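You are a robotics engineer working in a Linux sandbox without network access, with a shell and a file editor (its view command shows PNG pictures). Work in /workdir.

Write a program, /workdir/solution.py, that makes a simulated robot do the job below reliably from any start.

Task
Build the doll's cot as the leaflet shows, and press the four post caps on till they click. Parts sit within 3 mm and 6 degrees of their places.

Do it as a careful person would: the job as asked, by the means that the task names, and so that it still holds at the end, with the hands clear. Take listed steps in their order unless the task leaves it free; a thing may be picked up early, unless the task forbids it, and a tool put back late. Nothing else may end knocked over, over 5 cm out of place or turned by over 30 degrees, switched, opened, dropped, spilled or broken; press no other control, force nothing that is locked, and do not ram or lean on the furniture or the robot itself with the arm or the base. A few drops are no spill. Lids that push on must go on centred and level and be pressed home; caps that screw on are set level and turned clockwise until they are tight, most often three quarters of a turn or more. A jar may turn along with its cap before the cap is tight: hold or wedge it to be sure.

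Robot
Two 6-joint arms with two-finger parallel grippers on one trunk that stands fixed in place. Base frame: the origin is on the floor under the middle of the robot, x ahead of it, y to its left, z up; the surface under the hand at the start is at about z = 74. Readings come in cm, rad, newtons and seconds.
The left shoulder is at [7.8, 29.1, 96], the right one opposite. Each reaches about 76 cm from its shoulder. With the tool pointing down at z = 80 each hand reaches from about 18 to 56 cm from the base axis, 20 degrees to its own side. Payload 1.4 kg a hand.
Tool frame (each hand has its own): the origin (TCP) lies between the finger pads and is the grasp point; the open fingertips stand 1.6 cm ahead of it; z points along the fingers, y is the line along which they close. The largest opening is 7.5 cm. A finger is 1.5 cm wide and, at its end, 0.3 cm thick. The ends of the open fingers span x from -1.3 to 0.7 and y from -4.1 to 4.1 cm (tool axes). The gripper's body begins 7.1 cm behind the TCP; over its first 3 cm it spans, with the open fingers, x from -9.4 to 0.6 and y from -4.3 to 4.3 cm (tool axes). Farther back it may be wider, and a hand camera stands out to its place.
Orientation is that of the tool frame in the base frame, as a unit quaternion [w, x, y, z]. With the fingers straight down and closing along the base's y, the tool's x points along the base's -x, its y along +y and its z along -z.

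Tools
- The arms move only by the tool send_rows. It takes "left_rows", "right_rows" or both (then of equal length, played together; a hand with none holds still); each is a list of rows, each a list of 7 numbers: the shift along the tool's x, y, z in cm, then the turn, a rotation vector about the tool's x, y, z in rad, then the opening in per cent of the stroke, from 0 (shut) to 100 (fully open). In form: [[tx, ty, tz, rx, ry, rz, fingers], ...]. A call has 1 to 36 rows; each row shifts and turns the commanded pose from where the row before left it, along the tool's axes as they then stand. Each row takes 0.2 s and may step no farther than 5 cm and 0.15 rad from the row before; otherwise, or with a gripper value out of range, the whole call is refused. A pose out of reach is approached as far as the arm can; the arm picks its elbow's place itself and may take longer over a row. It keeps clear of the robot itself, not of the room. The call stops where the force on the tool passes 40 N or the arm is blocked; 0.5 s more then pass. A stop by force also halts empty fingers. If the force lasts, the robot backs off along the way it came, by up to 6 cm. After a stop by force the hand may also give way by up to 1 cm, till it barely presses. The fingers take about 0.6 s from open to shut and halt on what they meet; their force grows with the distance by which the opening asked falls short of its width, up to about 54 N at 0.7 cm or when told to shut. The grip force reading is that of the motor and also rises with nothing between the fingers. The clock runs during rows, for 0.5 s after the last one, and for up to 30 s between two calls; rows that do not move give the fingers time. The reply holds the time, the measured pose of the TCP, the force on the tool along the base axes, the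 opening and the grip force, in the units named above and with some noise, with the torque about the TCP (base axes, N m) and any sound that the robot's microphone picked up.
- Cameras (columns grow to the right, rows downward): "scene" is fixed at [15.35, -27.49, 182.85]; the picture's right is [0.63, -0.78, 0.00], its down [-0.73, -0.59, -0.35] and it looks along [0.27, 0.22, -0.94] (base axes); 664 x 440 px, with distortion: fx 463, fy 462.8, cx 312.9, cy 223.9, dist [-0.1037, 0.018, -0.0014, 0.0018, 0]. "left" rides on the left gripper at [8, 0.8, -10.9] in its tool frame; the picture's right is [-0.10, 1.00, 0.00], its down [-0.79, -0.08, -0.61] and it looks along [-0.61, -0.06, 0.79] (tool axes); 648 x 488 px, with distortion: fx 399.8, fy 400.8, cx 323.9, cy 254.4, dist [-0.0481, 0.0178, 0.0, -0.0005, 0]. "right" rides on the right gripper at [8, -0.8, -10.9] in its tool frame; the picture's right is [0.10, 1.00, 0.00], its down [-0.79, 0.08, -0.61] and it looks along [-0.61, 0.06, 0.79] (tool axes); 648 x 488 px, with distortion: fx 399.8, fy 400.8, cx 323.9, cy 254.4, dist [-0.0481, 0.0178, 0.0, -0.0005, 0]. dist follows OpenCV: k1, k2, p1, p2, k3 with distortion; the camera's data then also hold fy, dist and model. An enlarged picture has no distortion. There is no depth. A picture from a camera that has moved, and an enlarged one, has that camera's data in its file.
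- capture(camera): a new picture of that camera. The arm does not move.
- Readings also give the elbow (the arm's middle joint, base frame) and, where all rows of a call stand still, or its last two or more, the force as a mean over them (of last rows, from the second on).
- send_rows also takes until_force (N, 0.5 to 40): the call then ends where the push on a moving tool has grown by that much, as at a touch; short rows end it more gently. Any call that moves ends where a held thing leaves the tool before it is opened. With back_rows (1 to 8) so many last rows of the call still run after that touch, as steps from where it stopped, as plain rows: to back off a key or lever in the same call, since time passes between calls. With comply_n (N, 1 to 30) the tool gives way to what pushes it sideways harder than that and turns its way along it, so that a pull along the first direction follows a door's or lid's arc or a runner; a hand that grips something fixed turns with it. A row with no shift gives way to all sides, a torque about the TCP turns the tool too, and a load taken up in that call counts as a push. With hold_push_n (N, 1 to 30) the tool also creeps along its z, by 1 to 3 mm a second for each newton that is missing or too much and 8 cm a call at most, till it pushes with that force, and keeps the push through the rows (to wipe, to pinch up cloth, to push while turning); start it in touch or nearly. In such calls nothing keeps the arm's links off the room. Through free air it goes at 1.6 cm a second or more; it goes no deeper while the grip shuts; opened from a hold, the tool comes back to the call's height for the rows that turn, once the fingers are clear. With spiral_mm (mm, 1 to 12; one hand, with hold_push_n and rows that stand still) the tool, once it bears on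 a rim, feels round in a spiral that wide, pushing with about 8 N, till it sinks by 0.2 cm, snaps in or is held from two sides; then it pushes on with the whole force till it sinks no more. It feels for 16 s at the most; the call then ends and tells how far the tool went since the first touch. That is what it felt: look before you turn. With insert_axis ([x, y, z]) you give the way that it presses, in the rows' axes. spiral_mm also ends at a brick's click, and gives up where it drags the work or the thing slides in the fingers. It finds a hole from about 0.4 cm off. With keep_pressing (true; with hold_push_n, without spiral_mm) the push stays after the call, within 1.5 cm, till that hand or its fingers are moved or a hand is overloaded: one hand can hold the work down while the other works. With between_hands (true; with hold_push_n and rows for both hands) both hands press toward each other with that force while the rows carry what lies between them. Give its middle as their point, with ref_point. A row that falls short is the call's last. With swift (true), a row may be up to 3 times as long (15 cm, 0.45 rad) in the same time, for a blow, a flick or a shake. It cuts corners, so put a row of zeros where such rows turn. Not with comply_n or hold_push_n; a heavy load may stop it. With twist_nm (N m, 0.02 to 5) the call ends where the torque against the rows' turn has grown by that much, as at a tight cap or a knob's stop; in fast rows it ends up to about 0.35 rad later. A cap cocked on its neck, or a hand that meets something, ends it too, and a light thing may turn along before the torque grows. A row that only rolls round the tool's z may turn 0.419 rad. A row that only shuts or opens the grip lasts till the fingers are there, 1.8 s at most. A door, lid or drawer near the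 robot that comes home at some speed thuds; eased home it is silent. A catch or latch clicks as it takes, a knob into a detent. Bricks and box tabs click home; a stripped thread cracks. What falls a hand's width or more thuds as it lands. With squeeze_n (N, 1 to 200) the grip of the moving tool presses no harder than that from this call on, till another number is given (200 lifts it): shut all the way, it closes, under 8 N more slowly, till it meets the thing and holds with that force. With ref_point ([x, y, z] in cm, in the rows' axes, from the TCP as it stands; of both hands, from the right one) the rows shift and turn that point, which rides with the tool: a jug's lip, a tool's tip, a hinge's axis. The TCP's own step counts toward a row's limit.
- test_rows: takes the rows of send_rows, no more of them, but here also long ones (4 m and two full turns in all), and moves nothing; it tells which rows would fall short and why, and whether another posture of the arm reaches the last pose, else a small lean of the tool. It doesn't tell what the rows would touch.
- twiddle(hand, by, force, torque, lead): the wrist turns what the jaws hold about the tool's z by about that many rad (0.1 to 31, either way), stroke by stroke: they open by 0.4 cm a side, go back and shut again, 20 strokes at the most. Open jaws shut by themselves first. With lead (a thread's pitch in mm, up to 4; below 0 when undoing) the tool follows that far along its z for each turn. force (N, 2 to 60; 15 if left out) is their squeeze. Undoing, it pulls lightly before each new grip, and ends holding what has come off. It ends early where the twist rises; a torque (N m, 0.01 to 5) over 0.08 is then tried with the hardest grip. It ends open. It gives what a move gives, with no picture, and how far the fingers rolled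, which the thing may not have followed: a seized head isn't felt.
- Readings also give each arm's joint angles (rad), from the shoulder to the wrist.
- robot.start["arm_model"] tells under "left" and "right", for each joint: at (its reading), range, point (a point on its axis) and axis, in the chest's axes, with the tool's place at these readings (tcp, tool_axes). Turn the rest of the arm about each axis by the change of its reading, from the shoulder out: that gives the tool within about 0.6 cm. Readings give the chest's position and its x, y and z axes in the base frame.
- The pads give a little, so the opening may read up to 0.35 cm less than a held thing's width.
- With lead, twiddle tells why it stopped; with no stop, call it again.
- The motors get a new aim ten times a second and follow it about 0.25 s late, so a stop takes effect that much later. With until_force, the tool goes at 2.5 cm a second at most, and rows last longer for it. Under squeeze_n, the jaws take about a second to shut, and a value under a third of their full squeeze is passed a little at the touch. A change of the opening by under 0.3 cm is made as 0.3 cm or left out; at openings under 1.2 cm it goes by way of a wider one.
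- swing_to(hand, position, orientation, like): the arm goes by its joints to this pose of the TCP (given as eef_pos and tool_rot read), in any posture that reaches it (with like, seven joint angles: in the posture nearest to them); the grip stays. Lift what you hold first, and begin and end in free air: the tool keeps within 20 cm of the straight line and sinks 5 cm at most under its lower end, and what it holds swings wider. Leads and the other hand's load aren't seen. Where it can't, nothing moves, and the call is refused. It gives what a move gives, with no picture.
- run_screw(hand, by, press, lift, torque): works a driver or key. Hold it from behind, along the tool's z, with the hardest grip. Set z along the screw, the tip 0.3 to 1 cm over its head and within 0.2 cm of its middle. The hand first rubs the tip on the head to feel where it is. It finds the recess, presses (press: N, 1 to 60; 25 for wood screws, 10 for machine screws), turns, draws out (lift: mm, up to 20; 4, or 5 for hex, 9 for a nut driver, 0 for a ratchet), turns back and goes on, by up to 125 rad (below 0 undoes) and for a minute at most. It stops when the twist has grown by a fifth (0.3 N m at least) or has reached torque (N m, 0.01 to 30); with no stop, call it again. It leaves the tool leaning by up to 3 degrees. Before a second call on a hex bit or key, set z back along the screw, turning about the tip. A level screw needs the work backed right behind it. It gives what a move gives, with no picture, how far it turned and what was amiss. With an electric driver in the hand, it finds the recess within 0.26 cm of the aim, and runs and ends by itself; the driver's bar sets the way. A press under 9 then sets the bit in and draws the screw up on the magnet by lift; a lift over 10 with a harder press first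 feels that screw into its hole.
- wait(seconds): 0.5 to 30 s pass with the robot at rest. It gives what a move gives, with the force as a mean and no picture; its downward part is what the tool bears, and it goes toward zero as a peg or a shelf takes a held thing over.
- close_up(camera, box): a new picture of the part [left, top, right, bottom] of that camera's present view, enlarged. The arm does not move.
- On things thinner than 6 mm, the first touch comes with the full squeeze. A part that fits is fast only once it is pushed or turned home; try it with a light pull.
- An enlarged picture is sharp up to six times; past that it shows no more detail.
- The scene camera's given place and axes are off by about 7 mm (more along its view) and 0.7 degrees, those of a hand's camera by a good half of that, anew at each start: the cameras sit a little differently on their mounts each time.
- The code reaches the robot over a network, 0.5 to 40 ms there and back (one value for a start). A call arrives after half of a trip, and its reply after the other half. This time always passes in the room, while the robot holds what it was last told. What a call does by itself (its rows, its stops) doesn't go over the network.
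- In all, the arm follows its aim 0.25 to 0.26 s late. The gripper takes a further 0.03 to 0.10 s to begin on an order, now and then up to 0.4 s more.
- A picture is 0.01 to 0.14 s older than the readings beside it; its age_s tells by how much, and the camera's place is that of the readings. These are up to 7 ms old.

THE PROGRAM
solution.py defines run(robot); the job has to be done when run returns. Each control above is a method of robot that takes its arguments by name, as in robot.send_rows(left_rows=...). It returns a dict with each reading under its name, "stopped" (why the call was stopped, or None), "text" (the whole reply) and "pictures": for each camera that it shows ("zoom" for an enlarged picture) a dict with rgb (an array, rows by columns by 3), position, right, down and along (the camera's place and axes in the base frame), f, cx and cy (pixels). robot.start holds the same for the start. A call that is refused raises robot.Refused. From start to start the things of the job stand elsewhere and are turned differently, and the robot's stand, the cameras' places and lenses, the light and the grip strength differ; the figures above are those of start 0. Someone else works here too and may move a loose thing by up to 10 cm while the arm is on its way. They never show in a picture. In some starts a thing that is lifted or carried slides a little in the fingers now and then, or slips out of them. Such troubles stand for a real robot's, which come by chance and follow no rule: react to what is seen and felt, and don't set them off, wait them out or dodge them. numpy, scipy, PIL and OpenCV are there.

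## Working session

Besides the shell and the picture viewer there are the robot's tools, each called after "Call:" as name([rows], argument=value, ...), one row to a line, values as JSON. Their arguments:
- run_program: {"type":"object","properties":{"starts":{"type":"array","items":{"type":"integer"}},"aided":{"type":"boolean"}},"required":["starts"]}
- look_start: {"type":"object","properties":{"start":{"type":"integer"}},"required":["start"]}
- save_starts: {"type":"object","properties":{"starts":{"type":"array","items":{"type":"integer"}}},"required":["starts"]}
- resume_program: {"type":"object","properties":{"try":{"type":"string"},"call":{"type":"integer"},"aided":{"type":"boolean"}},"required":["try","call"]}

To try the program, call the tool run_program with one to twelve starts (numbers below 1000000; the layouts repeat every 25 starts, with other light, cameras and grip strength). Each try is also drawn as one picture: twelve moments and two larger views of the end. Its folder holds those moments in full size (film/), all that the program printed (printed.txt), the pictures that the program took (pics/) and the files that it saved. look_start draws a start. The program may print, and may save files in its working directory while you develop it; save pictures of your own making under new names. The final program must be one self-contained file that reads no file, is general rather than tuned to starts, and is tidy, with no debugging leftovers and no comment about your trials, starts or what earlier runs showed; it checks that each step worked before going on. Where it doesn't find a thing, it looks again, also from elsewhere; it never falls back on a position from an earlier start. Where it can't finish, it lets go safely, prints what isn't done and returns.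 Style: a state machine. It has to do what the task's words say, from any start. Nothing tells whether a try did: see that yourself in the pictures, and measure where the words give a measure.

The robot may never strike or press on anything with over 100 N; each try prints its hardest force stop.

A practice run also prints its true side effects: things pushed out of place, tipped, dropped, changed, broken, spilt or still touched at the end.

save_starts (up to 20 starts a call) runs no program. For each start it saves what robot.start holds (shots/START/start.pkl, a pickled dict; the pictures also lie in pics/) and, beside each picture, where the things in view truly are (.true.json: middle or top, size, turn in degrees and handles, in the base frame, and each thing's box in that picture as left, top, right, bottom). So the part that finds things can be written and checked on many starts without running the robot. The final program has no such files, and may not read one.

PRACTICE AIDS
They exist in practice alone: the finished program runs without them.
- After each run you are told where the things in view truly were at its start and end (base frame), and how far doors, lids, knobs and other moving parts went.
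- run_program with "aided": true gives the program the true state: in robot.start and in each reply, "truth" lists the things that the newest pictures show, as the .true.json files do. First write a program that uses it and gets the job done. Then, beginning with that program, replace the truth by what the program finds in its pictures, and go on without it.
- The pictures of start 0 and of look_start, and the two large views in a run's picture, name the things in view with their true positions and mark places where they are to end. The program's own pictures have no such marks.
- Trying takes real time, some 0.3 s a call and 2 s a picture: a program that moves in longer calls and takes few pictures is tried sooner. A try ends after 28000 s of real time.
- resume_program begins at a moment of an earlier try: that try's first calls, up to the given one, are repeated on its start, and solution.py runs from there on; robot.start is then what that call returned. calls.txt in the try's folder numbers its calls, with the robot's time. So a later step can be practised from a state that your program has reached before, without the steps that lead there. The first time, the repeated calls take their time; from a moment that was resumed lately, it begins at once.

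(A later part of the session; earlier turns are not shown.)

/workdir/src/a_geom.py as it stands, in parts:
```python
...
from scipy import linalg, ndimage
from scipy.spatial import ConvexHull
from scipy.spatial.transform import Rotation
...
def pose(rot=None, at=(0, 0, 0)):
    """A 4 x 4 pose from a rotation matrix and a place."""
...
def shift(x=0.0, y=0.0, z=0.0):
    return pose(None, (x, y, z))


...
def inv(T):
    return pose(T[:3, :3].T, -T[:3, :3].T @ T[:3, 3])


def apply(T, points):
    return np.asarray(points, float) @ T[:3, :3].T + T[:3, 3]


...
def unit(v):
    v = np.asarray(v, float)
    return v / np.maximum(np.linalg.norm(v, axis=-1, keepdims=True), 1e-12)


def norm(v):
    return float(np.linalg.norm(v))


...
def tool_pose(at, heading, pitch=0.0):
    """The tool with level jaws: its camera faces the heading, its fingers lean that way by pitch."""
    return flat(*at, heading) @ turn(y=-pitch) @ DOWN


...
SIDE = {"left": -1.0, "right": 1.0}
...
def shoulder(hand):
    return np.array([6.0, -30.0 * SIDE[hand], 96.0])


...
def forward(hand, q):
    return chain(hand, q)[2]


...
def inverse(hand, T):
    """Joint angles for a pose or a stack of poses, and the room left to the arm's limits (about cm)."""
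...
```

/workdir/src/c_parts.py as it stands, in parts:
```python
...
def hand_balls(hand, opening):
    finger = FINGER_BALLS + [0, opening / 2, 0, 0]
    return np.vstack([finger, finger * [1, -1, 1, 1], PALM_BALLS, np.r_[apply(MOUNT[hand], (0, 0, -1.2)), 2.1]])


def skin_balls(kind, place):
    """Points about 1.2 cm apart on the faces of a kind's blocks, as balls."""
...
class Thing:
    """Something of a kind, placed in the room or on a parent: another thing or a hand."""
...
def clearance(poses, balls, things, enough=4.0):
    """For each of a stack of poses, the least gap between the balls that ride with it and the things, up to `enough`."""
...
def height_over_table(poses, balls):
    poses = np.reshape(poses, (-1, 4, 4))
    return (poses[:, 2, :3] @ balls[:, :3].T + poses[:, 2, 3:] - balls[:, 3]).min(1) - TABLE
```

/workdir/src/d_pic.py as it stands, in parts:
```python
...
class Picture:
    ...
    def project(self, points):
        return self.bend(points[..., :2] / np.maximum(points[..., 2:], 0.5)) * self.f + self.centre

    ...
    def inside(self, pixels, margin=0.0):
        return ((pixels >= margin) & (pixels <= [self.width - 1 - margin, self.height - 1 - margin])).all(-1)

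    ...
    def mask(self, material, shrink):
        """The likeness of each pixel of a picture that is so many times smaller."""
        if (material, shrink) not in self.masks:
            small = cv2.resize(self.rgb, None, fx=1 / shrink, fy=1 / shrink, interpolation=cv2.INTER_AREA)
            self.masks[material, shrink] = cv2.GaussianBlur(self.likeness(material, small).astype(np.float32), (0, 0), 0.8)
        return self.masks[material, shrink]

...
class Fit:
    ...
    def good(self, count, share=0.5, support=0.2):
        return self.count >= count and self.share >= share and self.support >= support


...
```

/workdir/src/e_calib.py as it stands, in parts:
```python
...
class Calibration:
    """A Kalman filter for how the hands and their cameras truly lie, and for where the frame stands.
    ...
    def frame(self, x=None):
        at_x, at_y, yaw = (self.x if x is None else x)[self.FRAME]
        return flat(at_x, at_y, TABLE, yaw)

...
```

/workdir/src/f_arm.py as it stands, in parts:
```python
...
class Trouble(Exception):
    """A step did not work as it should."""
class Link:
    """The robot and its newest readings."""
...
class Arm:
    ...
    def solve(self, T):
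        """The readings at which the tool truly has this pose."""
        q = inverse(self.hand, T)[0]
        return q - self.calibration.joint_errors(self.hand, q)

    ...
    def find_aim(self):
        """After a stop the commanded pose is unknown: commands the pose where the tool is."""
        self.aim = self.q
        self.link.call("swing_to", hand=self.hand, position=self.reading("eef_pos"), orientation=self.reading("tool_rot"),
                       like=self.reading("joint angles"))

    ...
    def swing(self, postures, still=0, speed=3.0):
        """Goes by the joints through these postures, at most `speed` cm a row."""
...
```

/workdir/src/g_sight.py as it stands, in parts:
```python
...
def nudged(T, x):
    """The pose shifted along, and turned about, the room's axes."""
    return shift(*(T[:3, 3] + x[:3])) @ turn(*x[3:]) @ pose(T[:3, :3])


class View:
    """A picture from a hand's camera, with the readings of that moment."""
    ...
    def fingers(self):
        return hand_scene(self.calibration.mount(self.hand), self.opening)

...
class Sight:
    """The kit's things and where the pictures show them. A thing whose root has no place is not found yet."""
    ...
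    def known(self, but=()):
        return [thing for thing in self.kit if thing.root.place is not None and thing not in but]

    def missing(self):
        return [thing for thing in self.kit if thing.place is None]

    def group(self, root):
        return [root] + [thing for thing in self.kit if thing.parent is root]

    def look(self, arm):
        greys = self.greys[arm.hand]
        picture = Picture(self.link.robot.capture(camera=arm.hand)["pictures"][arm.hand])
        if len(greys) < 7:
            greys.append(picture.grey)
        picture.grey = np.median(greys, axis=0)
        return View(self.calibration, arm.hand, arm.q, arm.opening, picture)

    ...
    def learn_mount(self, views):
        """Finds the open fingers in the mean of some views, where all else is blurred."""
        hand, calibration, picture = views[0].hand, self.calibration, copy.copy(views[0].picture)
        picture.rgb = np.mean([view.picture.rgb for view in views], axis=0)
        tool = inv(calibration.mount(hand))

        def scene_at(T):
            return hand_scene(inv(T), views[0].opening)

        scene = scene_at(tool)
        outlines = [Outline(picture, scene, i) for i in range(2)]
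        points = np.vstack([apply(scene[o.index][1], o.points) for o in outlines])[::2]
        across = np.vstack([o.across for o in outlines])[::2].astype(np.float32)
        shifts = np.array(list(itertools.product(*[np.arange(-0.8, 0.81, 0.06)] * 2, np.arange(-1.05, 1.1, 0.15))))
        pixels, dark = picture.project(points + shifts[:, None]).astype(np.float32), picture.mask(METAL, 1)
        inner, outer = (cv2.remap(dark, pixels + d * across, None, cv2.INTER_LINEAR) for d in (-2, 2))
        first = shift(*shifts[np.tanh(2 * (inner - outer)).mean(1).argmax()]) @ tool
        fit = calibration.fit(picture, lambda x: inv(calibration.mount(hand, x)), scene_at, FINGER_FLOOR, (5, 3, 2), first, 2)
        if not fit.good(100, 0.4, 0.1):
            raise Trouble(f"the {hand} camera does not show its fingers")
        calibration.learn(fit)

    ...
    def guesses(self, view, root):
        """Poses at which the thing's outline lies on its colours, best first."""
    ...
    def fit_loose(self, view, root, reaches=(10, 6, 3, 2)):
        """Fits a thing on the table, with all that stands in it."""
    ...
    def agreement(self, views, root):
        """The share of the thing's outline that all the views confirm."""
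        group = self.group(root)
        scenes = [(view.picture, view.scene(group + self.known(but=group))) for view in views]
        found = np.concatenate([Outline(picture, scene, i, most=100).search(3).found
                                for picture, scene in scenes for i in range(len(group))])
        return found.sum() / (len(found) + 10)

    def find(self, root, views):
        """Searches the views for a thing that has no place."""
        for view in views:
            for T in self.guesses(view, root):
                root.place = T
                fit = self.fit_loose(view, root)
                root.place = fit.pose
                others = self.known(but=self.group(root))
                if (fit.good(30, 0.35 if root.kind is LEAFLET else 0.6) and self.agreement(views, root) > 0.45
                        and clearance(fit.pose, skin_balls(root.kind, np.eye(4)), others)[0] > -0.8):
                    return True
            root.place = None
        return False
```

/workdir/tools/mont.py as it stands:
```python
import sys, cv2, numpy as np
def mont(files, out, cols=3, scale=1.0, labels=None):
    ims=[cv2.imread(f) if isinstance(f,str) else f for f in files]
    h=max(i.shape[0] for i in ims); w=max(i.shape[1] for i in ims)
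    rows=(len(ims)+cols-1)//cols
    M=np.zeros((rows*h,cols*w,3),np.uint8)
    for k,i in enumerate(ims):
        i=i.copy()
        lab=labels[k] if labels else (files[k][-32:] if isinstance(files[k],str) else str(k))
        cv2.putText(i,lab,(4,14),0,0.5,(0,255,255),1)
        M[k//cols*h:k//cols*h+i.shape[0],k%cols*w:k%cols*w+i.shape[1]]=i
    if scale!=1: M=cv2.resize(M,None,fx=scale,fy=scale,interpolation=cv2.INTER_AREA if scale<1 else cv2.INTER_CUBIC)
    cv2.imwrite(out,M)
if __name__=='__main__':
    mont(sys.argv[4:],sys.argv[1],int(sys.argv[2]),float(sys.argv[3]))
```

View /workdir/start0/pics/000_scene.png

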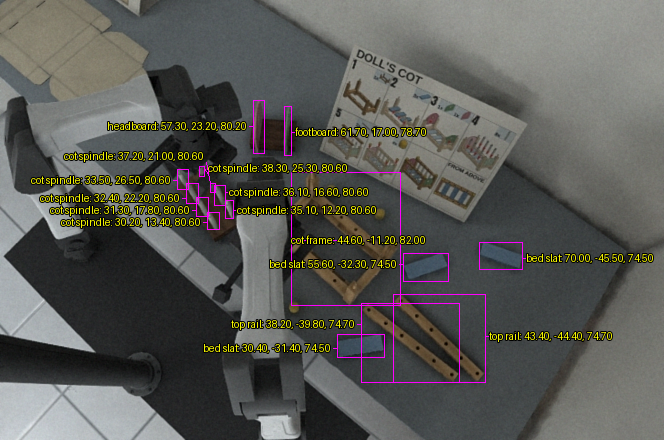

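```bash
cd /workdir; cat tools/lay.py; python3 tools/lay.py | cut -c1-260; cat tools/expbase.py; cat shots/0/pics/000_scene.true.json | head -c 1500; ls shots/0/pics
```

```text
import json,pickle,numpy as np
for s in range(25):
    d=pickle.load(open(f'shots/{s}/start.pkl','rb'))
    th={}
    for c in ['scene','left','right']:
        for t in json.load(open(f'shots/{s}/pics/000_{c}.true.json'))['things']:
            th[(t['name'],tuple(t['centre']))]=t
    out=f"{s:2d} cam{np.round(d['pictures']['scene']['position']).astype(int)} "
    for n,a in [('cot frame','F'),('headboard','H'),('footboard','Fo'),('top rail','R'),('bed slat','S')]:
        for k,t in th.items():
            if k[0]==n: out+=f"{a}({t['centre'][0]:.0f},{t['centre'][1]:.0f},{t['yaw']:.0f}) "
    sp=[t for k,t in th.items() if k[0]=='cot spindle']
    if sp: out+=f"Sp{len(sp)}({np.mean([t['centre'][0] for t in sp]):.0f},{np.mean([t['centre'][1] for t in sp]):.0f},{sp[0]['yaw']:.0f}) "
    out+=str({(k[0],tuple(t['size']),tuple(t['foot_top_z'])) for k,t in th.items() if k[0] not in ['cot frame','headboard','footboard','top rail','bed slat','cot spindle']})
    print(out)
sz=set()
for s in range(25):
    for c in ['scene','left','right']:
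        for t in json.load(open(f'shots/{s}/pics/000_{c}.true.json'))['things']:
            sz.add((t['name'],tuple(t['size']),tuple(t['foot_top_z'])))
for x in sorted(sz): print(x)
 0 cam[ 15 -27 183] F(45,-11,-93) H(57,23,-55) Fo(62,17,-55) R(38,-40,-90) R(43,-44,-96) S(56,-32,-122) S(30,-31,-132) S(70,-46,-161) Sp8(34,19,166) set()
 1 cam[  7  56 197] F(49,-10,94) H(55,16,-105) Fo(53,9,-105) R(35,-43,105) R(47,-44,-94) S(60,-27,87) S(54,-37,171) S(48,-66,-163) Sp8(37,20,-176) set()
 2 cam[ 13  91 159] F(53,-7,-97) H(60,26,-92) Fo(60,18,-92) R(39,-34,-97) R(73,-46,177) S(56,-40,-92) S(62,-33,101) Sp8(44,21,-168) {('post cap', (2.3, 2.3, 2.4), (74.0, 76.4))}
 3 cam[ 28 -25 184] F(61,-23,104) H(58,9,-125) Fo(53,3,-125) R(42,-55,-90) R(49,-58,-86) S(35,-44,-167) S(60,-68,-100) S(63,-50,84) Sp8(39,-1,-169) set()
 4 cam[ 15  64 196] F(43,-5,-94) H(57,25,-81) Fo(58,17,-81) R(35,-51,106) R(28,-23,-95) S(59,2,-50) S(66,-33,-82) S(45,-46,7) Sp8(41,25,176) set()
 5 cam[  2  43 177] F(37,-25,-102) H(50,6,-86) Fo(51,-2,-86) R(30,-56,-96) R(41,-65,71) S(47,-46,63) S(58,-42,-162) S(64,-60,18) Sp8(37,10,180) set()
 6 cam[  8  60 126] F(42,-14,91) H(44,11,-102) Fo(42,4,-102) R(27,-42,-95) R(32,-49,-90) S(45,-39,-160) S(59,-49,-53) S(44,-60,-106) Sp8(28,13,174) set()
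 7 cam[ 17  42 170] F(38,-10,-94) H(54,18,-99) Fo(52,11,-99) R(36,-45,81) R(25,-31,85) S(58,-8,168) S(57,-36,170) S(53,-51,-176) Sp8(33,26,168) set()
 8 cam[ 16  71 110] F(43,-11,82) H(46,21,-103) Fo(44,14,-103) R(22,-48,68) R(46,-60,13) S(29,-12,176) S(44,-43,116) S(43,-34,115) Sp8(32,16,-174) set()
 9 cam[  8 -40 221] F(43,-4,-82) H(62,27,-124) Fo(58,20,-124) R(38,-34,-90) R(29,-23,-92) S(49,-29,90) S(54,-40,-18) S(62,-51,-90) Sp8(36,31,-161) set()
10 cam[ -5  94 163] F(51,-7,92) H(60,31,-95) Fo(60,23,-95) R(48,-38,104) R(39,-29,90) S(70,-8,-1) S(59,-33,-116) S(72,-46,42) Sp8(41,29,-162) set()
11 cam[ 17  46 178] F(48,-12,-166) H(58,18,-92) Fo(58,10,-92) R(36,-48,-97) R(44,-48,-84) S(60,-29,-33) S(63,-45,-62) S(52,-62,37) Sp8(40,18,-169) set()
12 cam[ 13 -35 217] F(53,-4,90) H(57,24,-97) Fo(56,17,-97) R(38,-38,71) R(52,-42,97) S(63,-26,-86) S(66,-34,-112) S(64,-47,21) Sp8(43,31,-179) set()
13 cam[ 15  48 174] F(43,-7,-4) H(63,14,-82) Fo(64,6,-82) R(37,-46,-87) R(44,-44,-92) S(55,-36,-100) S(33,-22,87) S(64,-17,-161) Sp8(40,19,-168) set()
14 cam[ 23 -25 188] F(54,-6,3) H(58,26,-119) Fo(54,20,-119) R(42,-35,-90) R(49,-55,-5) S(46,-28,2) S(65,-37,-89) S(54,-44,-117) Sp8(37,29,175) set()
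15 cam[ -1  -3 214] F(46,-3,8) H(56,21,-119) Fo(53,14,-119) R(34,-40,-91) R(29,-42,-91) S(43,-30,-83) S(56,-36,-109) S(44,-42,14) Sp8(35,20,177) set()
16 cam[ 29  53 147] F(48,-11,180) H(47,17,-83) Fo(48,9,-83) R(31,-50,-89) R(44,-52,-70) S(59,-42,-137) S(26,-32,-4) S(59,-55,-90) Sp8(31,13,161) set()
17 cam[ 16 -17 186] F(40,-23,-91) H(55,10,-115) Fo(51,3,-115) R(25,-49,-108) R(34,-57,88) S(55,-30,-22) S(47,-52,-125) S(46,-69,67) Sp8(33,12,-174) set()
18 cam[ 27  48 177] F(59,-16,8) H(63,13,-58) Fo(67,6,-58) R(43,-62,97) R(51,-41,-84) S(63,-39,-83) S(75,-48,120) S(65,-63,54) Sp8(48,11,166) set()
19 cam[ -3 -56 216] F(41,-18,0) H(51,19,-86) Fo(52,12,-86) R(32,-49,-91) R(36,-43,-87) S(46,-34,-52) S(39,-65,-22) S(50,-47,-79) Sp8(34,17,165) set()
20 cam[  8  62 187] F(49,-20,-38) H(60,13,-96) Fo(60,5,-96) R(45,-51,-102) R(34,-59,-94) S(65,-38,-100) S(57,-50,74) S(63,-62,-92) Sp8(45,15,-171) set()
21 cam[ 19  46 176] F(50,-14,-152) H(67,13,-97) Fo(66,6,-97) R(70,-49,-87) R(46,-58,85) S(57,-64,-76) S(49,-33,-109) S(58,-41,-86) Sp8(45,12,-160) set()
22 cam[ 25  48 142] F(42,-24,-90) H(51,10,-92) Fo(51,2,-92) R(30,-57,-89) R(39,-55,93) S(54,-41,-7) S(60,-59,-140) Sp8(36,0,173) {('post cap', (2.3, 2.3, 2.4), (74.0, 76.4))}
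23 cam[ 21 -31 201] F(48,-22,-94) H(62,8,-112) Fo(60,1,-112) R(44,-60,-93) R(52,-71,-90) S(61,-41,-77) S(56,-50,-77) S(61,-66,50) Sp8(45,11,-173) set()
24 cam[ 22  56 140] F(42,-20,-90) H(52,8,-102) Fo(50,1,-102) R(32,-48,-90) R(37,-47,87) S(24,-24,-27) S(62,-48,-71) S(47,-57,132) Sp8(33,14,-146) set()
('bed slat', (3.6, 10.4, 1.0), (74.0, 75.0))
('cot frame', (26.0, 15.0, 16.0), (74.0, 90.0))
('cot spindle', (1.2, 1.2, 10.7), (75.3, 86.0))
('footboard', (0.6, 11.5, 7.8), (74.8, 82.6))
('headboard', (0.6, 11.5, 10.8), (74.8, 85.6))
('post cap', (2.3, 2.3, 2.4), (74.0, 76.4))
('top rail', (26.0, 2.2, 1.4), (74.0, 75.4))
import pickle
class A:
    def __init__(s, robot):
        s.robot=robot; s.r=robot.start; s.op={"left":100,"right":100}; s.log=[]
    def T(s,h):
        w,x,y,z=s.r[h+"_tool_rot"]; return pose(Rotation.from_quat([x,y,z,w]).as_matrix(), s.r[h+"_eef_pos"])
    def q(s,h): return np.array(s.r[h+"_joint angles"])[[0,1,3,4,5,6]]
    def rows(s,h,path,**k):
        cur=s.T(h); rows=[]
        for T in path:
            d=to_vec(inv(cur)@T); n=max(1,int(math.ceil(max(norm(d[:3])/3.0,norm(d[3:])/0.12))))
            a=cur
            for i in range(n):
                b=between(cur,T,(i+1)/n); rows.append([float(v) for v in to_vec(inv(a)@b)]+[s.op[h]]); a=b
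            cur=T
        for i in range(0,len(rows),36):
            s.r=s.robot.send_rows(**{h+"_rows":rows[i:i+36]},**k)
            if s.r["stopped"]: print("stopped",s.r["stopped"]); break
        return s.r
    def jmove(s,h,T):
        q1,room=inverse(h,T); q0=s.q(h)
        if room<0: print("out of reach",room)
        n=max(1,int(np.abs(q1-q0).max()/0.1)+1)
        s.rows(h,[forward(h,q0+(q1-q0)*(i+1)/n) for i in range(n)])
    def grip(s,h,op,**k):
        s.op[h]=op; s.r=s.robot.send_rows(**{h+"_rows":[[0,0,0,0,0,0,op]]},**k); return s.r
    def snap(s,c,box=None,tag=""):
        r=s.robot.capture(camera=c) if box is None else s.robot.close_up(camera=c,box=[int(b) for b in box])
        p=r["pictures"][c if box is None else "zoom"]
        s.log.append(dict(cam=c,box=box,tag=tag,pic=p,truth=r.get("truth"),r={k:v for k,v in s.r.items() if k not in("pictures","truth","text")}))
        return p
    def save(s): pickle.dump(s.log,open("log.pkl","wb"))
{"time_s": 0.0, "things": [{"name": "cot frame", "centre": [44.6, -11.2, 82.0], "size": [26.0, 15.0, 16.0], "yaw": -93.0, "tilt": 0, "foot_top_z": [74.0, 90.0], "box": [291, 172, 400, 305]}, {"name": "bed slat", "centre": [55.6, -32.3, 74.5], "size": [3.6, 10.4, 1.0], "yaw": -122.0, "tilt": 0, "foot_top_z": [74.0, 75.0], "box": [403, 253, 448, 281]}, {"name": "bed slat", "centre": [30.4, -31.4, 74.5], "size": [3.6, 10.4, 1.0], "yaw": -132.0, "tilt": 0, "foot_top_z": [74.0, 75.0], "box": [337, 334, 384, 357]}, {"name": "bed slat", "centre": [70.0, -45.5, 74.5], "size": [3.6, 10.4, 1.0], "yaw": -161.0, "tilt": 0, "foot_top_z": [74.0, 75.0], "box": [479, 242, 522, 269]}, {"name": "headboard", "centre": [57.3, 23.2, 80.2], "size": [0.6, 11.5, 10.8], "yaw": -55.0, "tilt": 0, "foot_top_z": [74.8, 85.6], "box": [253, 100,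 264, 153]}, {"name": "footboard", "centre": [61.7, 17.0, 78.7], "size": [0.6, 11.5, 7.8], "yaw": -55.0, "tilt": 0, "foot_top_z": [74.8, 82.6], "box": [284, 106, 291, 155]}, {"name": "cot spindle", "centre": [33.5, 26.5, 80.6], "size": [1.2, 1.2, 10.7], "yaw": 166.0, "tilt": 0, "foot_top_z": [75.3, 86.0], "box": [177, 169, 188, 189]}, {"name": "cot spindle", "centre": [32.4, 22.2, 80.6], "size": [1.2, 1.2, 10.7], "yaw": 166.0, "tilt": 0, "foot_top_z": [75.3, 86.0], "box": [186, 183, 198, 203]}, {"name": "cot spindle", "centre": [31.3, 17.8, 80.6], "size": [1.2, 1.2, 10.7], "yaw": 166.0, "tilt": 0, "foot_top_z": [75.3, 86.0], "box": [196, 197, 208, 216]}, {"name": "c000_left.json
000_left.png
000_left.true.json
000_right.json
000_right.png
000_right.true.json
000_scene.json
000_scene.png
000_scene.true.json
```

View /workdir/view/a.png

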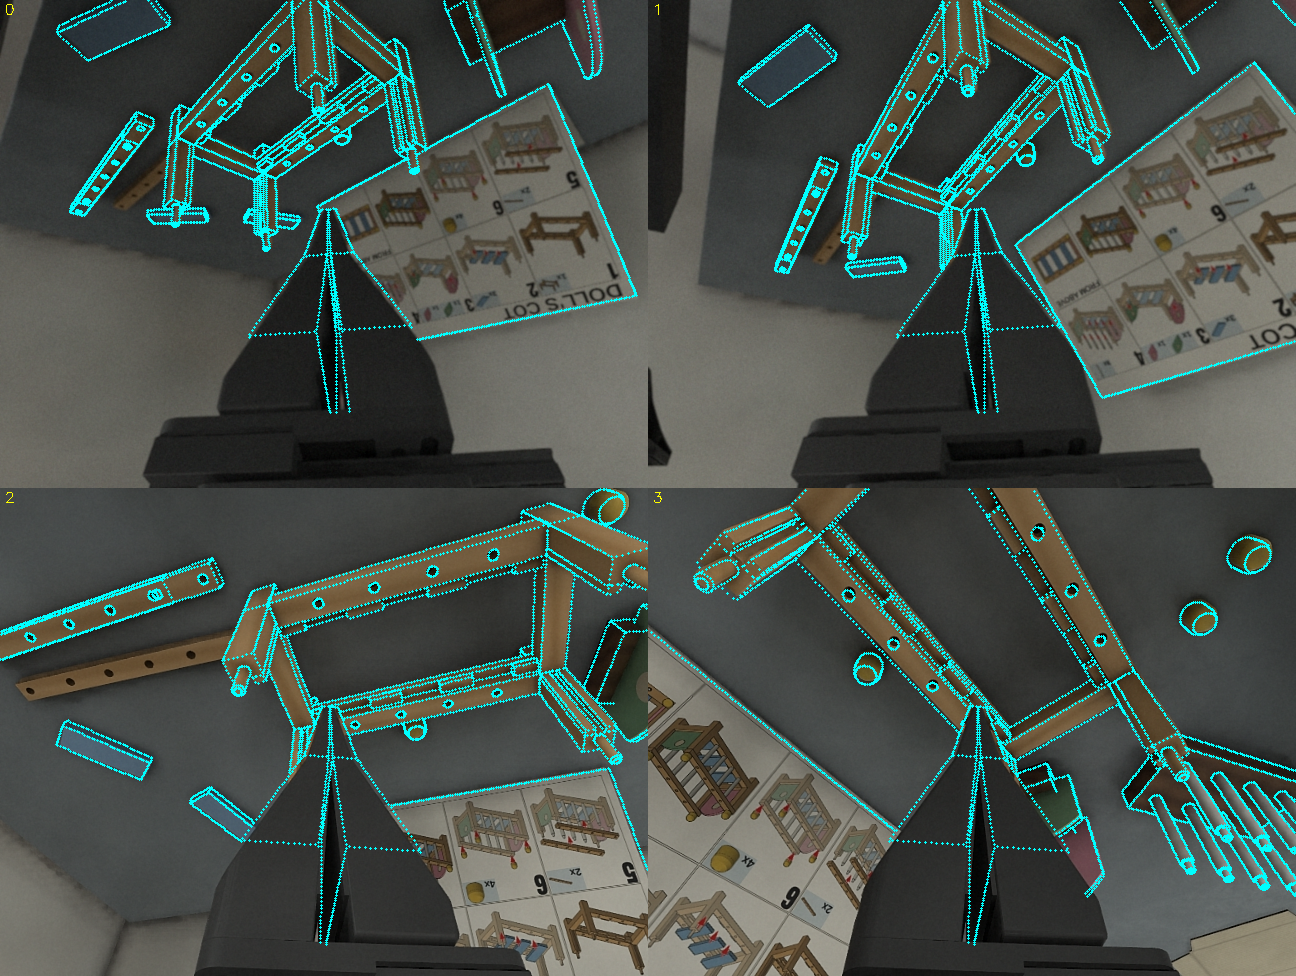

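```bash
cd /workdir; python3 - <<'E'
s=open('src/g_sight.py').read()
old=s[s.index("    def find(self, root, views):"):]
new='''    def overlaps(self, root):
        waist = skin_balls(root.kind, np.eye(4)) * [1, 1, 0, 0] + [0, 0, min(root.kind.height / 2, 1.2), 0]
        return root.kind is not LEAFLET and clearance(root.pose, waist, self.known(but=self.group(root)))[0] < -0.35

    def find(self, root, views):
        """Searches the views for a thing that has no place."""
        for view in views:
            for T in self.guesses(view, root):
                root.place = T
                fit = self.fit_loose(view, root)
                root.place = fit.pose
                if fit.good(30, 0.35 if root.kind is LEAFLET else 0.6) and not self.overlaps(root) and self.agreement(views, root) > 0.45:
                    return True
            root.place = None
        return False
'''
open('src/g_sight.py','w').write(s.replace(old,new))
E
cat > src/h_route.py <<'E'


# ---------------------------------------------------------------- ways through the room

LEAST_ROOM = 0.8  # how near a planned pose may come to the arm's limits
NO_BALLS = np.zeros((0, 4))


def raised(poses, height):
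    return shift(z=height) @ poses


def azimuth(hand, point):
    return math.atan2(point[1] - shoulder(hand)[1], point[0] - shoulder(hand)[0])


def fan_pose(hand, heading, radius=24.0, height=100.0, pitch=0.0):
    """A pose high over the near part of the table, facing away from the shoulder."""
    return tool_pose((*shoulder(hand)[:2] + radius * np.array([math.cos(heading), math.sin(heading)]), height), heading, pitch)


def rest_pose(hand):
    return fan_pose(hand, -0.45 * SIDE[hand])


def gaps(poses, balls, things, enough=4.0):
    return np.minimum(clearance(poses, balls, things, enough), height_over_table(poses, balls))


def viewpoints(hand, target, distances):
    """Poses in reach from which the hand's camera looks down at a point, past its fingers."""
    poses = []
    for swerve, pitch, distance in itertools.product(np.linspace(-1.5, 1.5, 11), (-0.2, 0.0, 0.2, 0.4, 0.6), distances):
        T = tool_pose((0, 0, 0), azimuth(hand, target) + swerve, pitch)
        poses.append(shift(*target - apply(T @ MOUNT[hand], distance * unit((0, -0.2, 1)))) @ T)
    poses = np.array(poses)
    return poses[inverse(hand, poses)[1] > 1.5]


def escapes(hand, T):
    """Poses above and behind a pose, where a way may begin or end."""
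    inward, back = -unit((T[:3, 3] - shoulder(hand)) * [1, 1, 0]), unit(T[:3, 0] * [1, 1, 0] - T[:3, 2] * [1, 1, 0])
    poses = []
    for height, way in itertools.product((0, 2.5, 5, 9, 14, 19), (0 * back, 4 * inward, 10 * inward, 18 * inward, 5 * back, 12 * back)):
        moved = shift(*way + [0, 0, height]) @ T
        poses += [moved, nudged(moved, np.r_[0, 0, 0, 0.35 * np.cross((0, 0, 1), inward)])]
    return poses[2:]


def route(hand, start, goal, balls, things):
    """Postures between two poses, the goal's too, such that moves by the joints keep the balls clear of the things."""
    fan = [fan_pose(hand, SIDE[hand] * heading, *rest) for heading in (-0.5, -0.1, 0.3, 0.7, 1.0)
           for rest in ((22, 101, 0.0), (30, 107, 0.45))]
    poses = np.array([start, goal, *escapes(hand, start), *escapes(hand, goal), *fan])
    q, room = inverse(hand, poses)
    free = gaps(poses, balls, things)
    marks = (np.array([(0, 0, 0, 1), (-9, 0, -9, 1), (9, 0, -11, 1), (0, 12, 0, 1)]) @ poses.transpose(0, 2, 1))[..., :3]
    apart = np.linalg.norm(marks[:, None] - marks, axis=-1).max(-1)

    def passable(a, b, margin):
        shares = np.linspace(0, 1, 2 + int(apart[a, b] / min(margin, 1.5)))
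        stops = forward(hand, q[a] + shares[:, None] * (q[b] - q[a]))
        funnels = [free[end] - 0.2 + 0.15 * np.linalg.norm(stops[:, :3, 3] - poses[end, :3, 3], axis=1) for end in (0, 1)]
        return (gaps(stops, balls, things, margin) >= np.minimum(np.minimum(*funnels), margin)).all()

    for margin in (2.5, 1.3, 0.6):
        usable = (room > LEAST_ROOM) & (free >= np.minimum(margin, free[:2].min() - 0.1))
        usable[:2] = True
        cost, passed = (apart + 4.0) * np.outer(usable, usable), set()
        for _ in range(250):
            before = csgraph.dijkstra(cost, indices=0, return_predecessors=True)[1]
            if before[1] < 0:
                break
            path = [1]
            while path[0]:
                path.insert(0, before[path[0]])
            blocked = next((leg for leg in zip(path, path[1:]) if leg not in passed and not (passable(*leg, margin) and not passed.add(leg))), None)
            if blocked is None:
                return q[path[1:]]
            cost[blocked] = 0
    raise Trouble(f"the {hand} arm finds no free way")
E
sed -i 's/^from scipy.spatial import ConvexHull/from scipy.sparse import csgraph\nfrom scipy.spatial import ConvexHull/' src/a_geom.py
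cat > src/m_job.py <<'E'


# ---------------------------------------------------------------- the job

SURVEY = {"left": (-0.9, -0.6, -0.3, 0.0, 0.3), "right": (0.9, 0.55, 0.2, -0.1, -0.4, -0.7)}  # headings


class Job:
    """The state machine: each state does one step and returns the next state."""

    def __init__(self, robot):
        self.link, self.calibration = Link(robot), Calibration()
        self.arms = {hand: Arm(self.link, self.calibration, hand) for hand in SIDE}
        self.sight = Sight(self.link, self.calibration)
        self.frame = self.sight.frame

    # ---- getting about

    def load(self, arm):
        return [thing for thing in self.sight.kit if thing.parent is arm]

    def obstacles(self, arm, but=()):
        """All that the hand has to keep clear of."""
        others = [Thing(RESTING_HAND, other.pose) for other in self.arms.values() if other is not arm]
        return self.sight.known(but=[*but, *self.load(arm)]) + others + [Thing(TRUNK, shift(-2, 0, TABLE))]

    def travel(self, arm, goal):
        balls = np.vstack([hand_balls(arm.hand, arm.opening)] + [skin_balls(thing.kind, thing.place) for thing in self.load(arm)])
        postures = route(arm.hand, arm.pose, goal, balls, self.obstacles(arm))
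        arm.swing([arm.solve(forward(arm.hand, q)) for q in postures], still=1)

    def rest(self, arm):
        if norm(arm.pose[:3, 3] - rest_pose(arm.hand)[:3, 3]) > 4:
            self.travel(arm, rest_pose(arm.hand))

    def free_viewpoints(self, arm, target, distances):
        poses = viewpoints(arm.hand, target, distances)
        if self.sight.missing():
            poses = poses[poses[:, 2, 3] > 96]
        return poses[gaps(poses, hand_balls(arm.hand, arm.opening), self.obstacles(arm)) > 3] if len(poses) else poses

    # ---- states

    def survey(self):
        """Each hand looks over its side of the table."""
        for arm in self.arms.values():
            arm.find_aim()
            self.rest(arm)
        views = []
        for hand, arm in self.arms.items():
            own = []
            for i, heading in enumerate(SURVEY[hand]):
                self.travel(arm, fan_pose(hand, heading, *((26, 105, 0.3) if i % 2 else (20, 100, 0.0))))
                own.append(self.sight.look(arm))
            self.rest(arm)
            self.sight.learn_mount(own)
            views += own
        self.views = views
        if not self.sight.take_stock(views):
            raise Trouble("the frame is not in sight")
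        return self.calibrate

    def calibrate(self):
        """Each hand looks at the frame from several sides, which tells how the hand truly lies."""
        for hand, arm in self.arms.items():
            poses = self.free_viewpoints(arm, apply(self.frame.pose, (0, 0, 6)), (26, 33, 41, 50, 60))
            postures = inverse(hand, poses)[0]
            taken = [view.q for view in self.views if view.hand == hand]
            for _ in range(4):
                novelty = np.linalg.norm((postures[:, None] - taken) * [1, 1, 1, 1, 1, 0.5], axis=2).min(1)
                self.travel(arm, poses[novelty.argmax()])
                taken.append(arm.q)
                self.views.append(self.sight.look(arm))
                self.sight.sight_frame(self.views[-1], wide=True)
            self.rest(arm)
        self.sight.take_stock(self.views)
        return None


def run(robot):
    job = Job(robot)
    state = job.survey
    while state:
        state = state()
E
python3 - <<'E'
s=open('/workdir/src/g_sight.py').read()
s=s.replace('''        picture.grey = np.median(greys, axis=0)
        return View(''','''        picture.grey = np.median(greys, axis=0)
        return View(''')
s=s.replace('''        picture.rgb = np.mean([view.picture.rgb for view in views], axis=0)
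''','''        picture.rgb, picture.masks = np.mean([view.picture.rgb for view in views], axis=0), {}
        for view in views:
            view.picture.grey = picture.grey = views[-1].picture.grey
''')
s+='''
    def nearest_first(self, views, point):
        """The views that have a point well inside their picture."""
        seen = [(apply(inv(view.camera), point), view) for view in views]
        return [view for at, view in sorted(seen, key=lambda s: norm(s[0])) if at[2] > 5 and view.picture.inside(view.picture.project(at), 25)]

    def take_stock(self, views):
        """Finds what has no place yet, and places the rest anew. Tells whether the frame is among them."""
        if self.frame.place is None:
            views = sorted(views, key=lambda view: -view.picture.mask(WOOD, 4).sum())
            first = next((view for view in views if self.sight_frame(view, wide=True)), None)
            if first is None:
                return False
            for view in sorted(views, key=lambda view: view.hand != first.hand):
                if view is not first:
                    self.sight_frame(view)
        for root in self.kit[1:]:
            if root.parent is None and (root.place is not None or self.find(root, views)):
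                for view in self.nearest_first(views, apply(root.pose, (0, 0, root.kind.height / 2)))[:4]:
                    fit = self.fit_loose(view, root)
                    if fit.good(30, 0.6, 0.4):
                        root.place = fit.pose
                        break
        return True
'''
open('/workdir/src/g_sight.py','w').write(s)
E
cat > tools/devwrap.py <<'E'


# ================================================================ development wrapper
import pickle, time, io, base64, traceback, sys
np.set_printoptions(precision=3, suppress=True, linewidth=200)
LOG = open("log.txt", "w")
CALLS = [0]
PICS = [0]
T0 = time.process_time()


def dbg(*a):
    print(f"[{CALLS[0]} p{PICS[0]} {time.process_time() - T0:.0f}s]", *a, file=LOG, flush=True)


class Spy:
    def __init__(s, robot):
        s.robot, s.start, s.Refused, s.truth, s.trace = robot, robot.start, robot.Refused, {}, []

    def __getattr__(s, name):
        def f(**k):
            CALLS[0] += 1
            r = getattr(s.robot, name)(**k)
            if r.get("pictures"):
                PICS[0] += 1
                s.last_truth = r.get("truth")
            if r.get("stopped"):
                dbg("STOPPED", r["stopped"])
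            t = r.get("text", "")
            if "sound" in t or "short" in t or "click" in t or "thud" in t:
                dbg("TEXT", [l for l in t.split("\n") if any(w in l for w in ("sound", "short", "click", "thud"))])
            return r
        return f


class Pk(pickle.Pickler):
    def persistent_id(s, o):
        if isinstance(o, Spy):
            return "ROBOT"
        if isinstance(o, Picture) and not s.pictures:
            return "NONE"
        if isinstance(o, (Kind, type)):
            for k, v in globals().items():
                if v is o and k not in ("Rotation", "ConvexHull"):
                    return k


def dump(job, name, state, pictures=False):
    with open(name, "wb") as f:
        p = Pk(f); p.pictures = pictures; p.dump((job, state, CALLS[0]))


def undump(data, robot):
    u = pickle.Unpickler(io.BytesIO(data))
    u.persistent_load = lambda k: robot if k == "ROBOT" else None if k == "NONE" else globals()[k]
    return u.load()


_look = Sight.look
VIEWS = []
def look(self, arm):
    v = _look(self, arm)
    VIEWS.append(dict(pic=PICS[0], call=CALLS[0], hand=v.hand, q=v.q, opening=v.opening, grey=v.picture.grey, truth=self.link.robot.last_truth))
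    v.number = PICS[0]
    return v
Sight.look = look

_sf = Sight.sight_frame
def sight_frame(self, view, wide=False):
    f = _sf(self, view, wide)
    dbg("frame in", view.number, view.hand, f and (f.count, round(f.share, 2), round(f.support, 2), round(norm(f.x), 1)), self.calibration.x[42:])
    return f
Sight.sight_frame = sight_frame


def run(robot):
    spy = Spy(robot)
    if RESUME:
        job, state, CALLS[0] = undump(base64.b64decode(RESUME), spy)
        state = getattr(job, state)
    else:
        job = Job(spy)
        state = job.survey
    try:
        while state:
            dbg("==", state.__name__)
            dump(job, f"state_{CALLS[0]:04d}_{state.__name__}.pk", state.__name__)
            if STOP(job, state):
                break
            state = job.step(state) if hasattr(job, "step") else state()
    except Exception:
        dbg(traceback.format_exc())
        print("EXC", traceback.format_exc()[-300:])
    dump(job, "state_end.pk", state and state.__name__)
    pickle.dump(VIEWS, open("views.pk", "wb"))
    dbg("end")
    END(job)


RESUME = None
STOP = lambda job, state: False
END = lambda job: None
E
cat > tools/build.py <<'E'
"""build.py [final] | [extra.py ...] [resume=path]"""
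import sys,glob,base64
s=''.join(open(f).read() for f in sorted(glob.glob('/workdir/src/*.py')))
a=sys.argv[1:]
if a!=['final']:
    s+=open('/workdir/tools/devwrap.py').read()
    for x in a:
        if x.startswith('resume='): s+=f"\nRESUME={base64.b64encode(open(x[7:],'rb').read())!r}\n"
        else: s+='\n'+open(x).read()
open('/workdir/solution.py','w').write(s)
compile(s,'solution.py','exec')
E
mkdir -p exp; cat > exp/survey.py <<'E'
END = lambda job: print("missing", [t.kind.name for t in job.sight.missing()], CALLS, round(time.process_time()-T0))
E
python3 tools/build.py exp/survey.py
cat > /tmp/t3.py <<'E'
import sys,time; sys.path.insert(0,'tools')
from dbg import *
ns=load(); globals().update(ns)
for hand in SIDE:
  for i,h in enumerate(SURVEY[hand]):
    T=fan_pose(hand,h,*((26, 105, 0.3) if i % 2 else (20, 100, 0.0))); t=time.time()
    print(hand,h,inverse(hand,T)[1].round(1),len(route(hand,rest_pose(hand),T,hand_balls(hand,7.5),[Thing(TRUNK,shift(-2,0,TABLE))])),round(time.time()-t,2))
print(len(viewpoints('left',np.array([60,-23,80.]),(26,33,41,50,60))))
E
python3 /tmp/t3.py
```

```text
left -0.9 2.0 1 0.01
left -0.6 3.3 1 0.01
left -0.3 2.0 1 0.01
left 0.0 3.3 1 0.01
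left 0.3 2.0 1 0.01
right 0.9 2.0 1 0.01
right 0.55 3.3 1 0.01
right 0.2 2.0 1 0.01
right -0.1 3.3 1 0.01
right -0.4 2.0 1 0.01
right -0.7 3.3 1 0.01
9
```

Call:
run_program(starts=[0,1,2,3], aided=true)

```text
start 0: the program ran to its end; ended at 146 s after 49 calls; force stops 0; side effects: none; picture: runs/013_start0/film.png
truly, at the start (base frame, cm): cot frame middle [44.6, -11.2, 82.0], turned -93.0 degrees; bed slat middle [55.6, -32.3, 74.5], turned -122.0 degrees; bed slat middle [30.4, -31.4, 74.5], turned -132.0 degrees; bed slat middle [70.0, -45.5, 74.5], turned -161.0 degrees; headboard middle [57.3, 23.2, 80.2], turned -55.0 degrees; footboard middle [61.7, 17.0, 78.7], turned -55.0 degrees; cot spindle middle [33.5, 26.5, 80.6], turned 166.0 degrees; cot spindle middle [32.4, 22.2, 80.6], turned 166.0 degrees; cot spindle middle [31.3, 17.8, 80.6], turned 166.0 degrees; cot spindle middle [30.2, 13.4, 80.6], turned 166.0 degrees; cot spindle middle [38.3, 25.3, 80.6], turned 166.0 degrees; cot spindle middle [37.2, 21.0, 80.6], turned 166.0 degrees; cot spindle middle [36.1, 16.6, 80.6], turned 166.0 degrees; cot spindle middle [35.1, 12.2, 80.6], turned 166.0 degrees; top rail middle [38.2, -39.8, 74.7], turned -90.0 degrees; top rail middle [43.4, -44.4, 74.7], turned -96.0 degrees
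truly, at the end (base frame, cm): cot frame middle [44.6, -11.2, 82.0], turned -93.0 degrees; bed slat middle [55.6, -32.3, 74.5], turned -122.0 degrees; bed slat middle [30.4, -31.4, 74.5], turned -132.0 degrees; bed slat middle [70.0, -45.5, 74.5], turned -161.0 degrees; headboard middle [57.3, 23.2, 80.2], turned -55.0 degrees; footboard middle [61.7, 17.0, 78.7], turned -55.0 degrees; cot spindle middle [33.5, 26.5, 80.6], turned 166.0 degrees; cot spindle middle [32.4, 22.2, 80.6], turned 166.0 degrees; cot spindle middle [31.3, 17.8, 80.6], turned 166.0 degrees; cot spindle middle [30.2, 13.4, 80.6], turned 166.0 degrees; cot spindle middle [38.3, 25.3, 80.6], turned 166.0 degrees; cot spindle middle [37.2, 21.0, 80.6], turned 166.0 degrees; cot spindle middle [36.1, 16.6, 80.6], turned 166.0 degrees; cot spindle middle [35.1, 12.2, 80.6], turned 166.0 degrees; top rail middle [38.2, -39.8, 74.7], turned -90.0 degrees; top rail middle [43.4, -44.4, 74.7], turned -96.0 degrees
missing [] [49] 30

start 1: the program ran to its end; ended at 119 s after 47 calls; force stops 0; side effects: none; picture: runs/013_start1/film.png
truly, at the start (base frame, cm): cot frame middle [49.3, -9.7, 82.0], turned 94.0 degrees; bed slat middle [59.5, -27.3, 74.5], turned 87.0 degrees; bed slat middle [54.2, -37.0, 74.5], turned 171.0 degrees; bed slat middle [48.1, -66.4, 74.5], turned -163.0 degrees; headboard middle [55.0, 16.5, 80.2], turned -105.0 degrees; footboard middle [53.1, 9.1, 78.7], turned -105.0 degrees; cot spindle middle [34.2, 26.7, 80.6], turned -176.0 degrees; cot spindle middle [34.6, 22.3, 80.6], turned -176.0 degrees; cot spindle middle [34.9, 17.8, 80.6], turned -176.0 degrees; cot spindle middle [35.2, 13.3, 80.6], turned -176.0 degrees; cot spindle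 middle [39.2, 27.1, 80.6], turned -176.0 degrees; cot spindle middle [39.5, 22.6, 80.6], turned -176.0 degrees; cot spindle middle [39.9, 18.1, 80.6], turned -176.0 degrees; cot spindle middle [40.2, 13.6, 80.6], turned -176.0 degrees; top rail middle [34.8, -43.2, 74.7], turned 105.0 degrees; top rail middle [47.4, -44.4, 74.7], turned -94.0 degrees
truly, at the end (base frame, cm): cot frame middle [49.3, -9.7, 82.0], turned 94.0 degrees; bed slat middle [59.5, -27.3, 74.5], turned 87.0 degrees; bed slat middle [54.2, -37.0, 74.5], turned 171.0 degrees; bed slat middle [48.1, -66.4, 74.5], turned -163.0 degrees; headboard middle [55.0, 16.5, 80.2], turned -105.0 degrees; footboard middle [53.1, 9.1, 78.7], turned -105.0 degrees; cot spindle middle [34.6, 22.3, 80.6], turned -176.0 degrees; cot spindle middle [34.9, 17.8, 80.6], turned -176.0 degrees; cot spindle middle [35.2, 13.3, 80.6], turned -176.0 degrees; cot spindle middle [39.5, 22.6, 80.6], turned -176.0 degrees; cot spindle middle [39.9, 18.1, 80.6], turned -176.0 degrees; cot spindle middle [40.2, 13.6, 80.6], turned -176.0 degrees; top rail middle [34.8, -43.2, 74.7], turned 105.0 degrees; top rail middle [47.4, -44.4, 74.7], turned -94.0 degrees; post cap middle [38.5, 7.6, 75.2], turned 39.0 degrees; post cap middle [62.9, -10.5, 75.2], turned 89.0 degrees
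missing [] [47] 20

start 2: the program ran to its end; ended at 127 s after 46 calls; force stops 0; side effects: none; picture: runs/013_start2/film.png
truly, at the start (base frame, cm): cot frame middle [52.9, -7.0, 82.0], turned -97.0 degrees; bed slat middle [56.2, -40.1, 74.5], turned -92.0 degrees; bed slat middle [62.3, -33.3, 74.5], turned 101.0 degrees; headboard middle [60.0, 26.1, 80.2], turned -92.0 degrees; footboard middle [59.8, 18.5, 78.7], turned -92.0 degrees; cot spindle middle [39.9, 26.7, 80.6], turned -168.0 degrees; cot spindle middle [40.9, 22.3, 80.6], turned -168.0 degrees; cot spindle middle [41.8, 17.9, 80.6], turned -168.0 degrees; cot spindle middle [42.8, 13.5, 80.6], turned -168.0 degrees; cot spindle middle [44.8, 27.8, 80.6], turned -168.0 degrees; cot spindle middle [45.8, 23.4, 80.6], turned -168.0 degrees; cot spindle middle [46.7, 19.0, 80.6], turned -168.0 degrees; cot spindle middle [47.7, 14.6, 80.6], turned -168.0 degrees; top rail middle [39.0, -34.3, 74.7], turned -97.0 degrees; top rail middle [73.2, -45.8, 74.7], turned 177.0 degrees; post cap middle [55.8, 10.9, 75.2], turned 26.0 degrees
truly, at the end (base frame, cm): cot frame middle [52.9, -7.0, 82.0], turned -97.0 degrees; bed slat middle [54.6, -55.9, 74.5], turned 116.0 degrees; bed slat middle [56.2, -40.1, 74.5], turned -92.0 degrees; bed slat middle [62.3, -33.3, 74.5], turned 101.0 degrees; headboard middle [60.0, 26.1, 80.2], turned -92.0 degrees; footboard middle [59.8, 18.5, 78.7], turned -92.0 degrees; cot spindle middle [39.9, 26.7, 80.6], turned -168.0 degrees; cot spindle middle [40.9, 22.3, 80.6], turned -168.0 degrees; cot spindle middle [41.8, 17.9, 80.6], turned -168.0 degrees; cot spindle middle [42.8, 13.5, 80.6], turned -168.0 degrees; cot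 spindle middle [44.8, 27.8, 80.6], turned -168.0 degrees; cot spindle middle [45.8, 23.4, 80.6], turned -168.0 degrees; cot spindle middle [46.7, 19.0, 80.6], turned -168.0 degrees; cot spindle middle [47.7, 14.6, 80.6], turned -168.0 degrees; top rail middle [39.0, -34.3, 74.7], turned -97.0 degrees; top rail middle [73.2, -45.8, 74.7], turned 177.0 degrees
missing [] [46] 24

start 3: the program ran to its end; ended at 111 s after 47 calls; force stops 0; side effects: none; picture: runs/013_start3/film.png
truly, at the start (base frame, cm): cot frame middle [60.9, -23.1, 82.0], turned 104.0 degrees; bed slat middle [35.0, -43.6, 74.5], turned -167.0 degrees; bed slat middle [60.0, -68.0, 74.5], turned -100.0 degrees; bed slat middle [63.4, -49.9, 74.5], turned 84.0 degrees; headboard middle [57.6, 9.1, 80.2], turned -125.0 degrees; footboard middle [53.3, 2.9, 78.7], turned -125.0 degrees; cot spindle middle [34.9, 5.1, 80.6], turned -169.0 degrees; cot spindle middle [35.7, 0.6, 80.6], turned -169.0 degrees; cot spindle middle [36.6, -3.8, 80.6], turned -169.0 degrees; cot spindle middle [37.4, -8.2, 80.6], turned -169.0 degrees; cot spindle middle [39.8, 6.0, 80.6], turned -169.0 degrees; cot spindle middle [40.6, 1.6, 80.6], turned -169.0 degrees; cot spindle middle [41.5, -2.9, 80.6], turned -169.0 degrees; cot spindle middle [42.3, -7.3, 80.6], turned -169.0 degrees; top rail middle [41.5, -55.0, 74.7], turned -90.0 degrees; top rail middle [49.4, -57.6, 74.7], turned -86.0 degrees
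truly, at the end (base frame, cm): cot frame middle [60.9, -23.1, 82.0], turned 104.0 degrees; bed slat middle [35.0, -43.6, 74.5], turned -167.0 degrees; bed slat middle [60.0, -68.0, 74.5], turned -100.0 degrees; bed slat middle [63.4, -49.9, 74.5], turned 84.0 degrees; headboard middle [57.6, 9.1, 80.2], turned -125.0 degrees; footboard middle [53.3, 2.9, 78.7], turned -125.0 degrees; cot spindle middle [34.9, 5.1, 80.6], turned -169.0 degrees; cot spindle middle [35.7, 0.6, 80.6], turned -169.0 degrees; cot spindle middle [36.6, -3.8, 80.6], turned -169.0 degrees; cot spindle middle [37.4, -8.2, 80.6], turned -169.0 degrees; cot spindle middle [39.8, 6.0, 80.6], turned -169.0 degrees; cot spindle middle [40.6, 1.6, 80.6], turned -169.0 degrees; cot spindle middle [41.5, -2.9, 80.6], turned -169.0 degrees; cot spindle middle [42.3, -7.3, 80.6], turned -169.0 degrees; top rail middle [41.5, -55.0, 74.7], turned -90.0 degrees; top rail middle [49.4, -57.6, 74.7], turned -86.0 degrees
missing [] [47] 20
```

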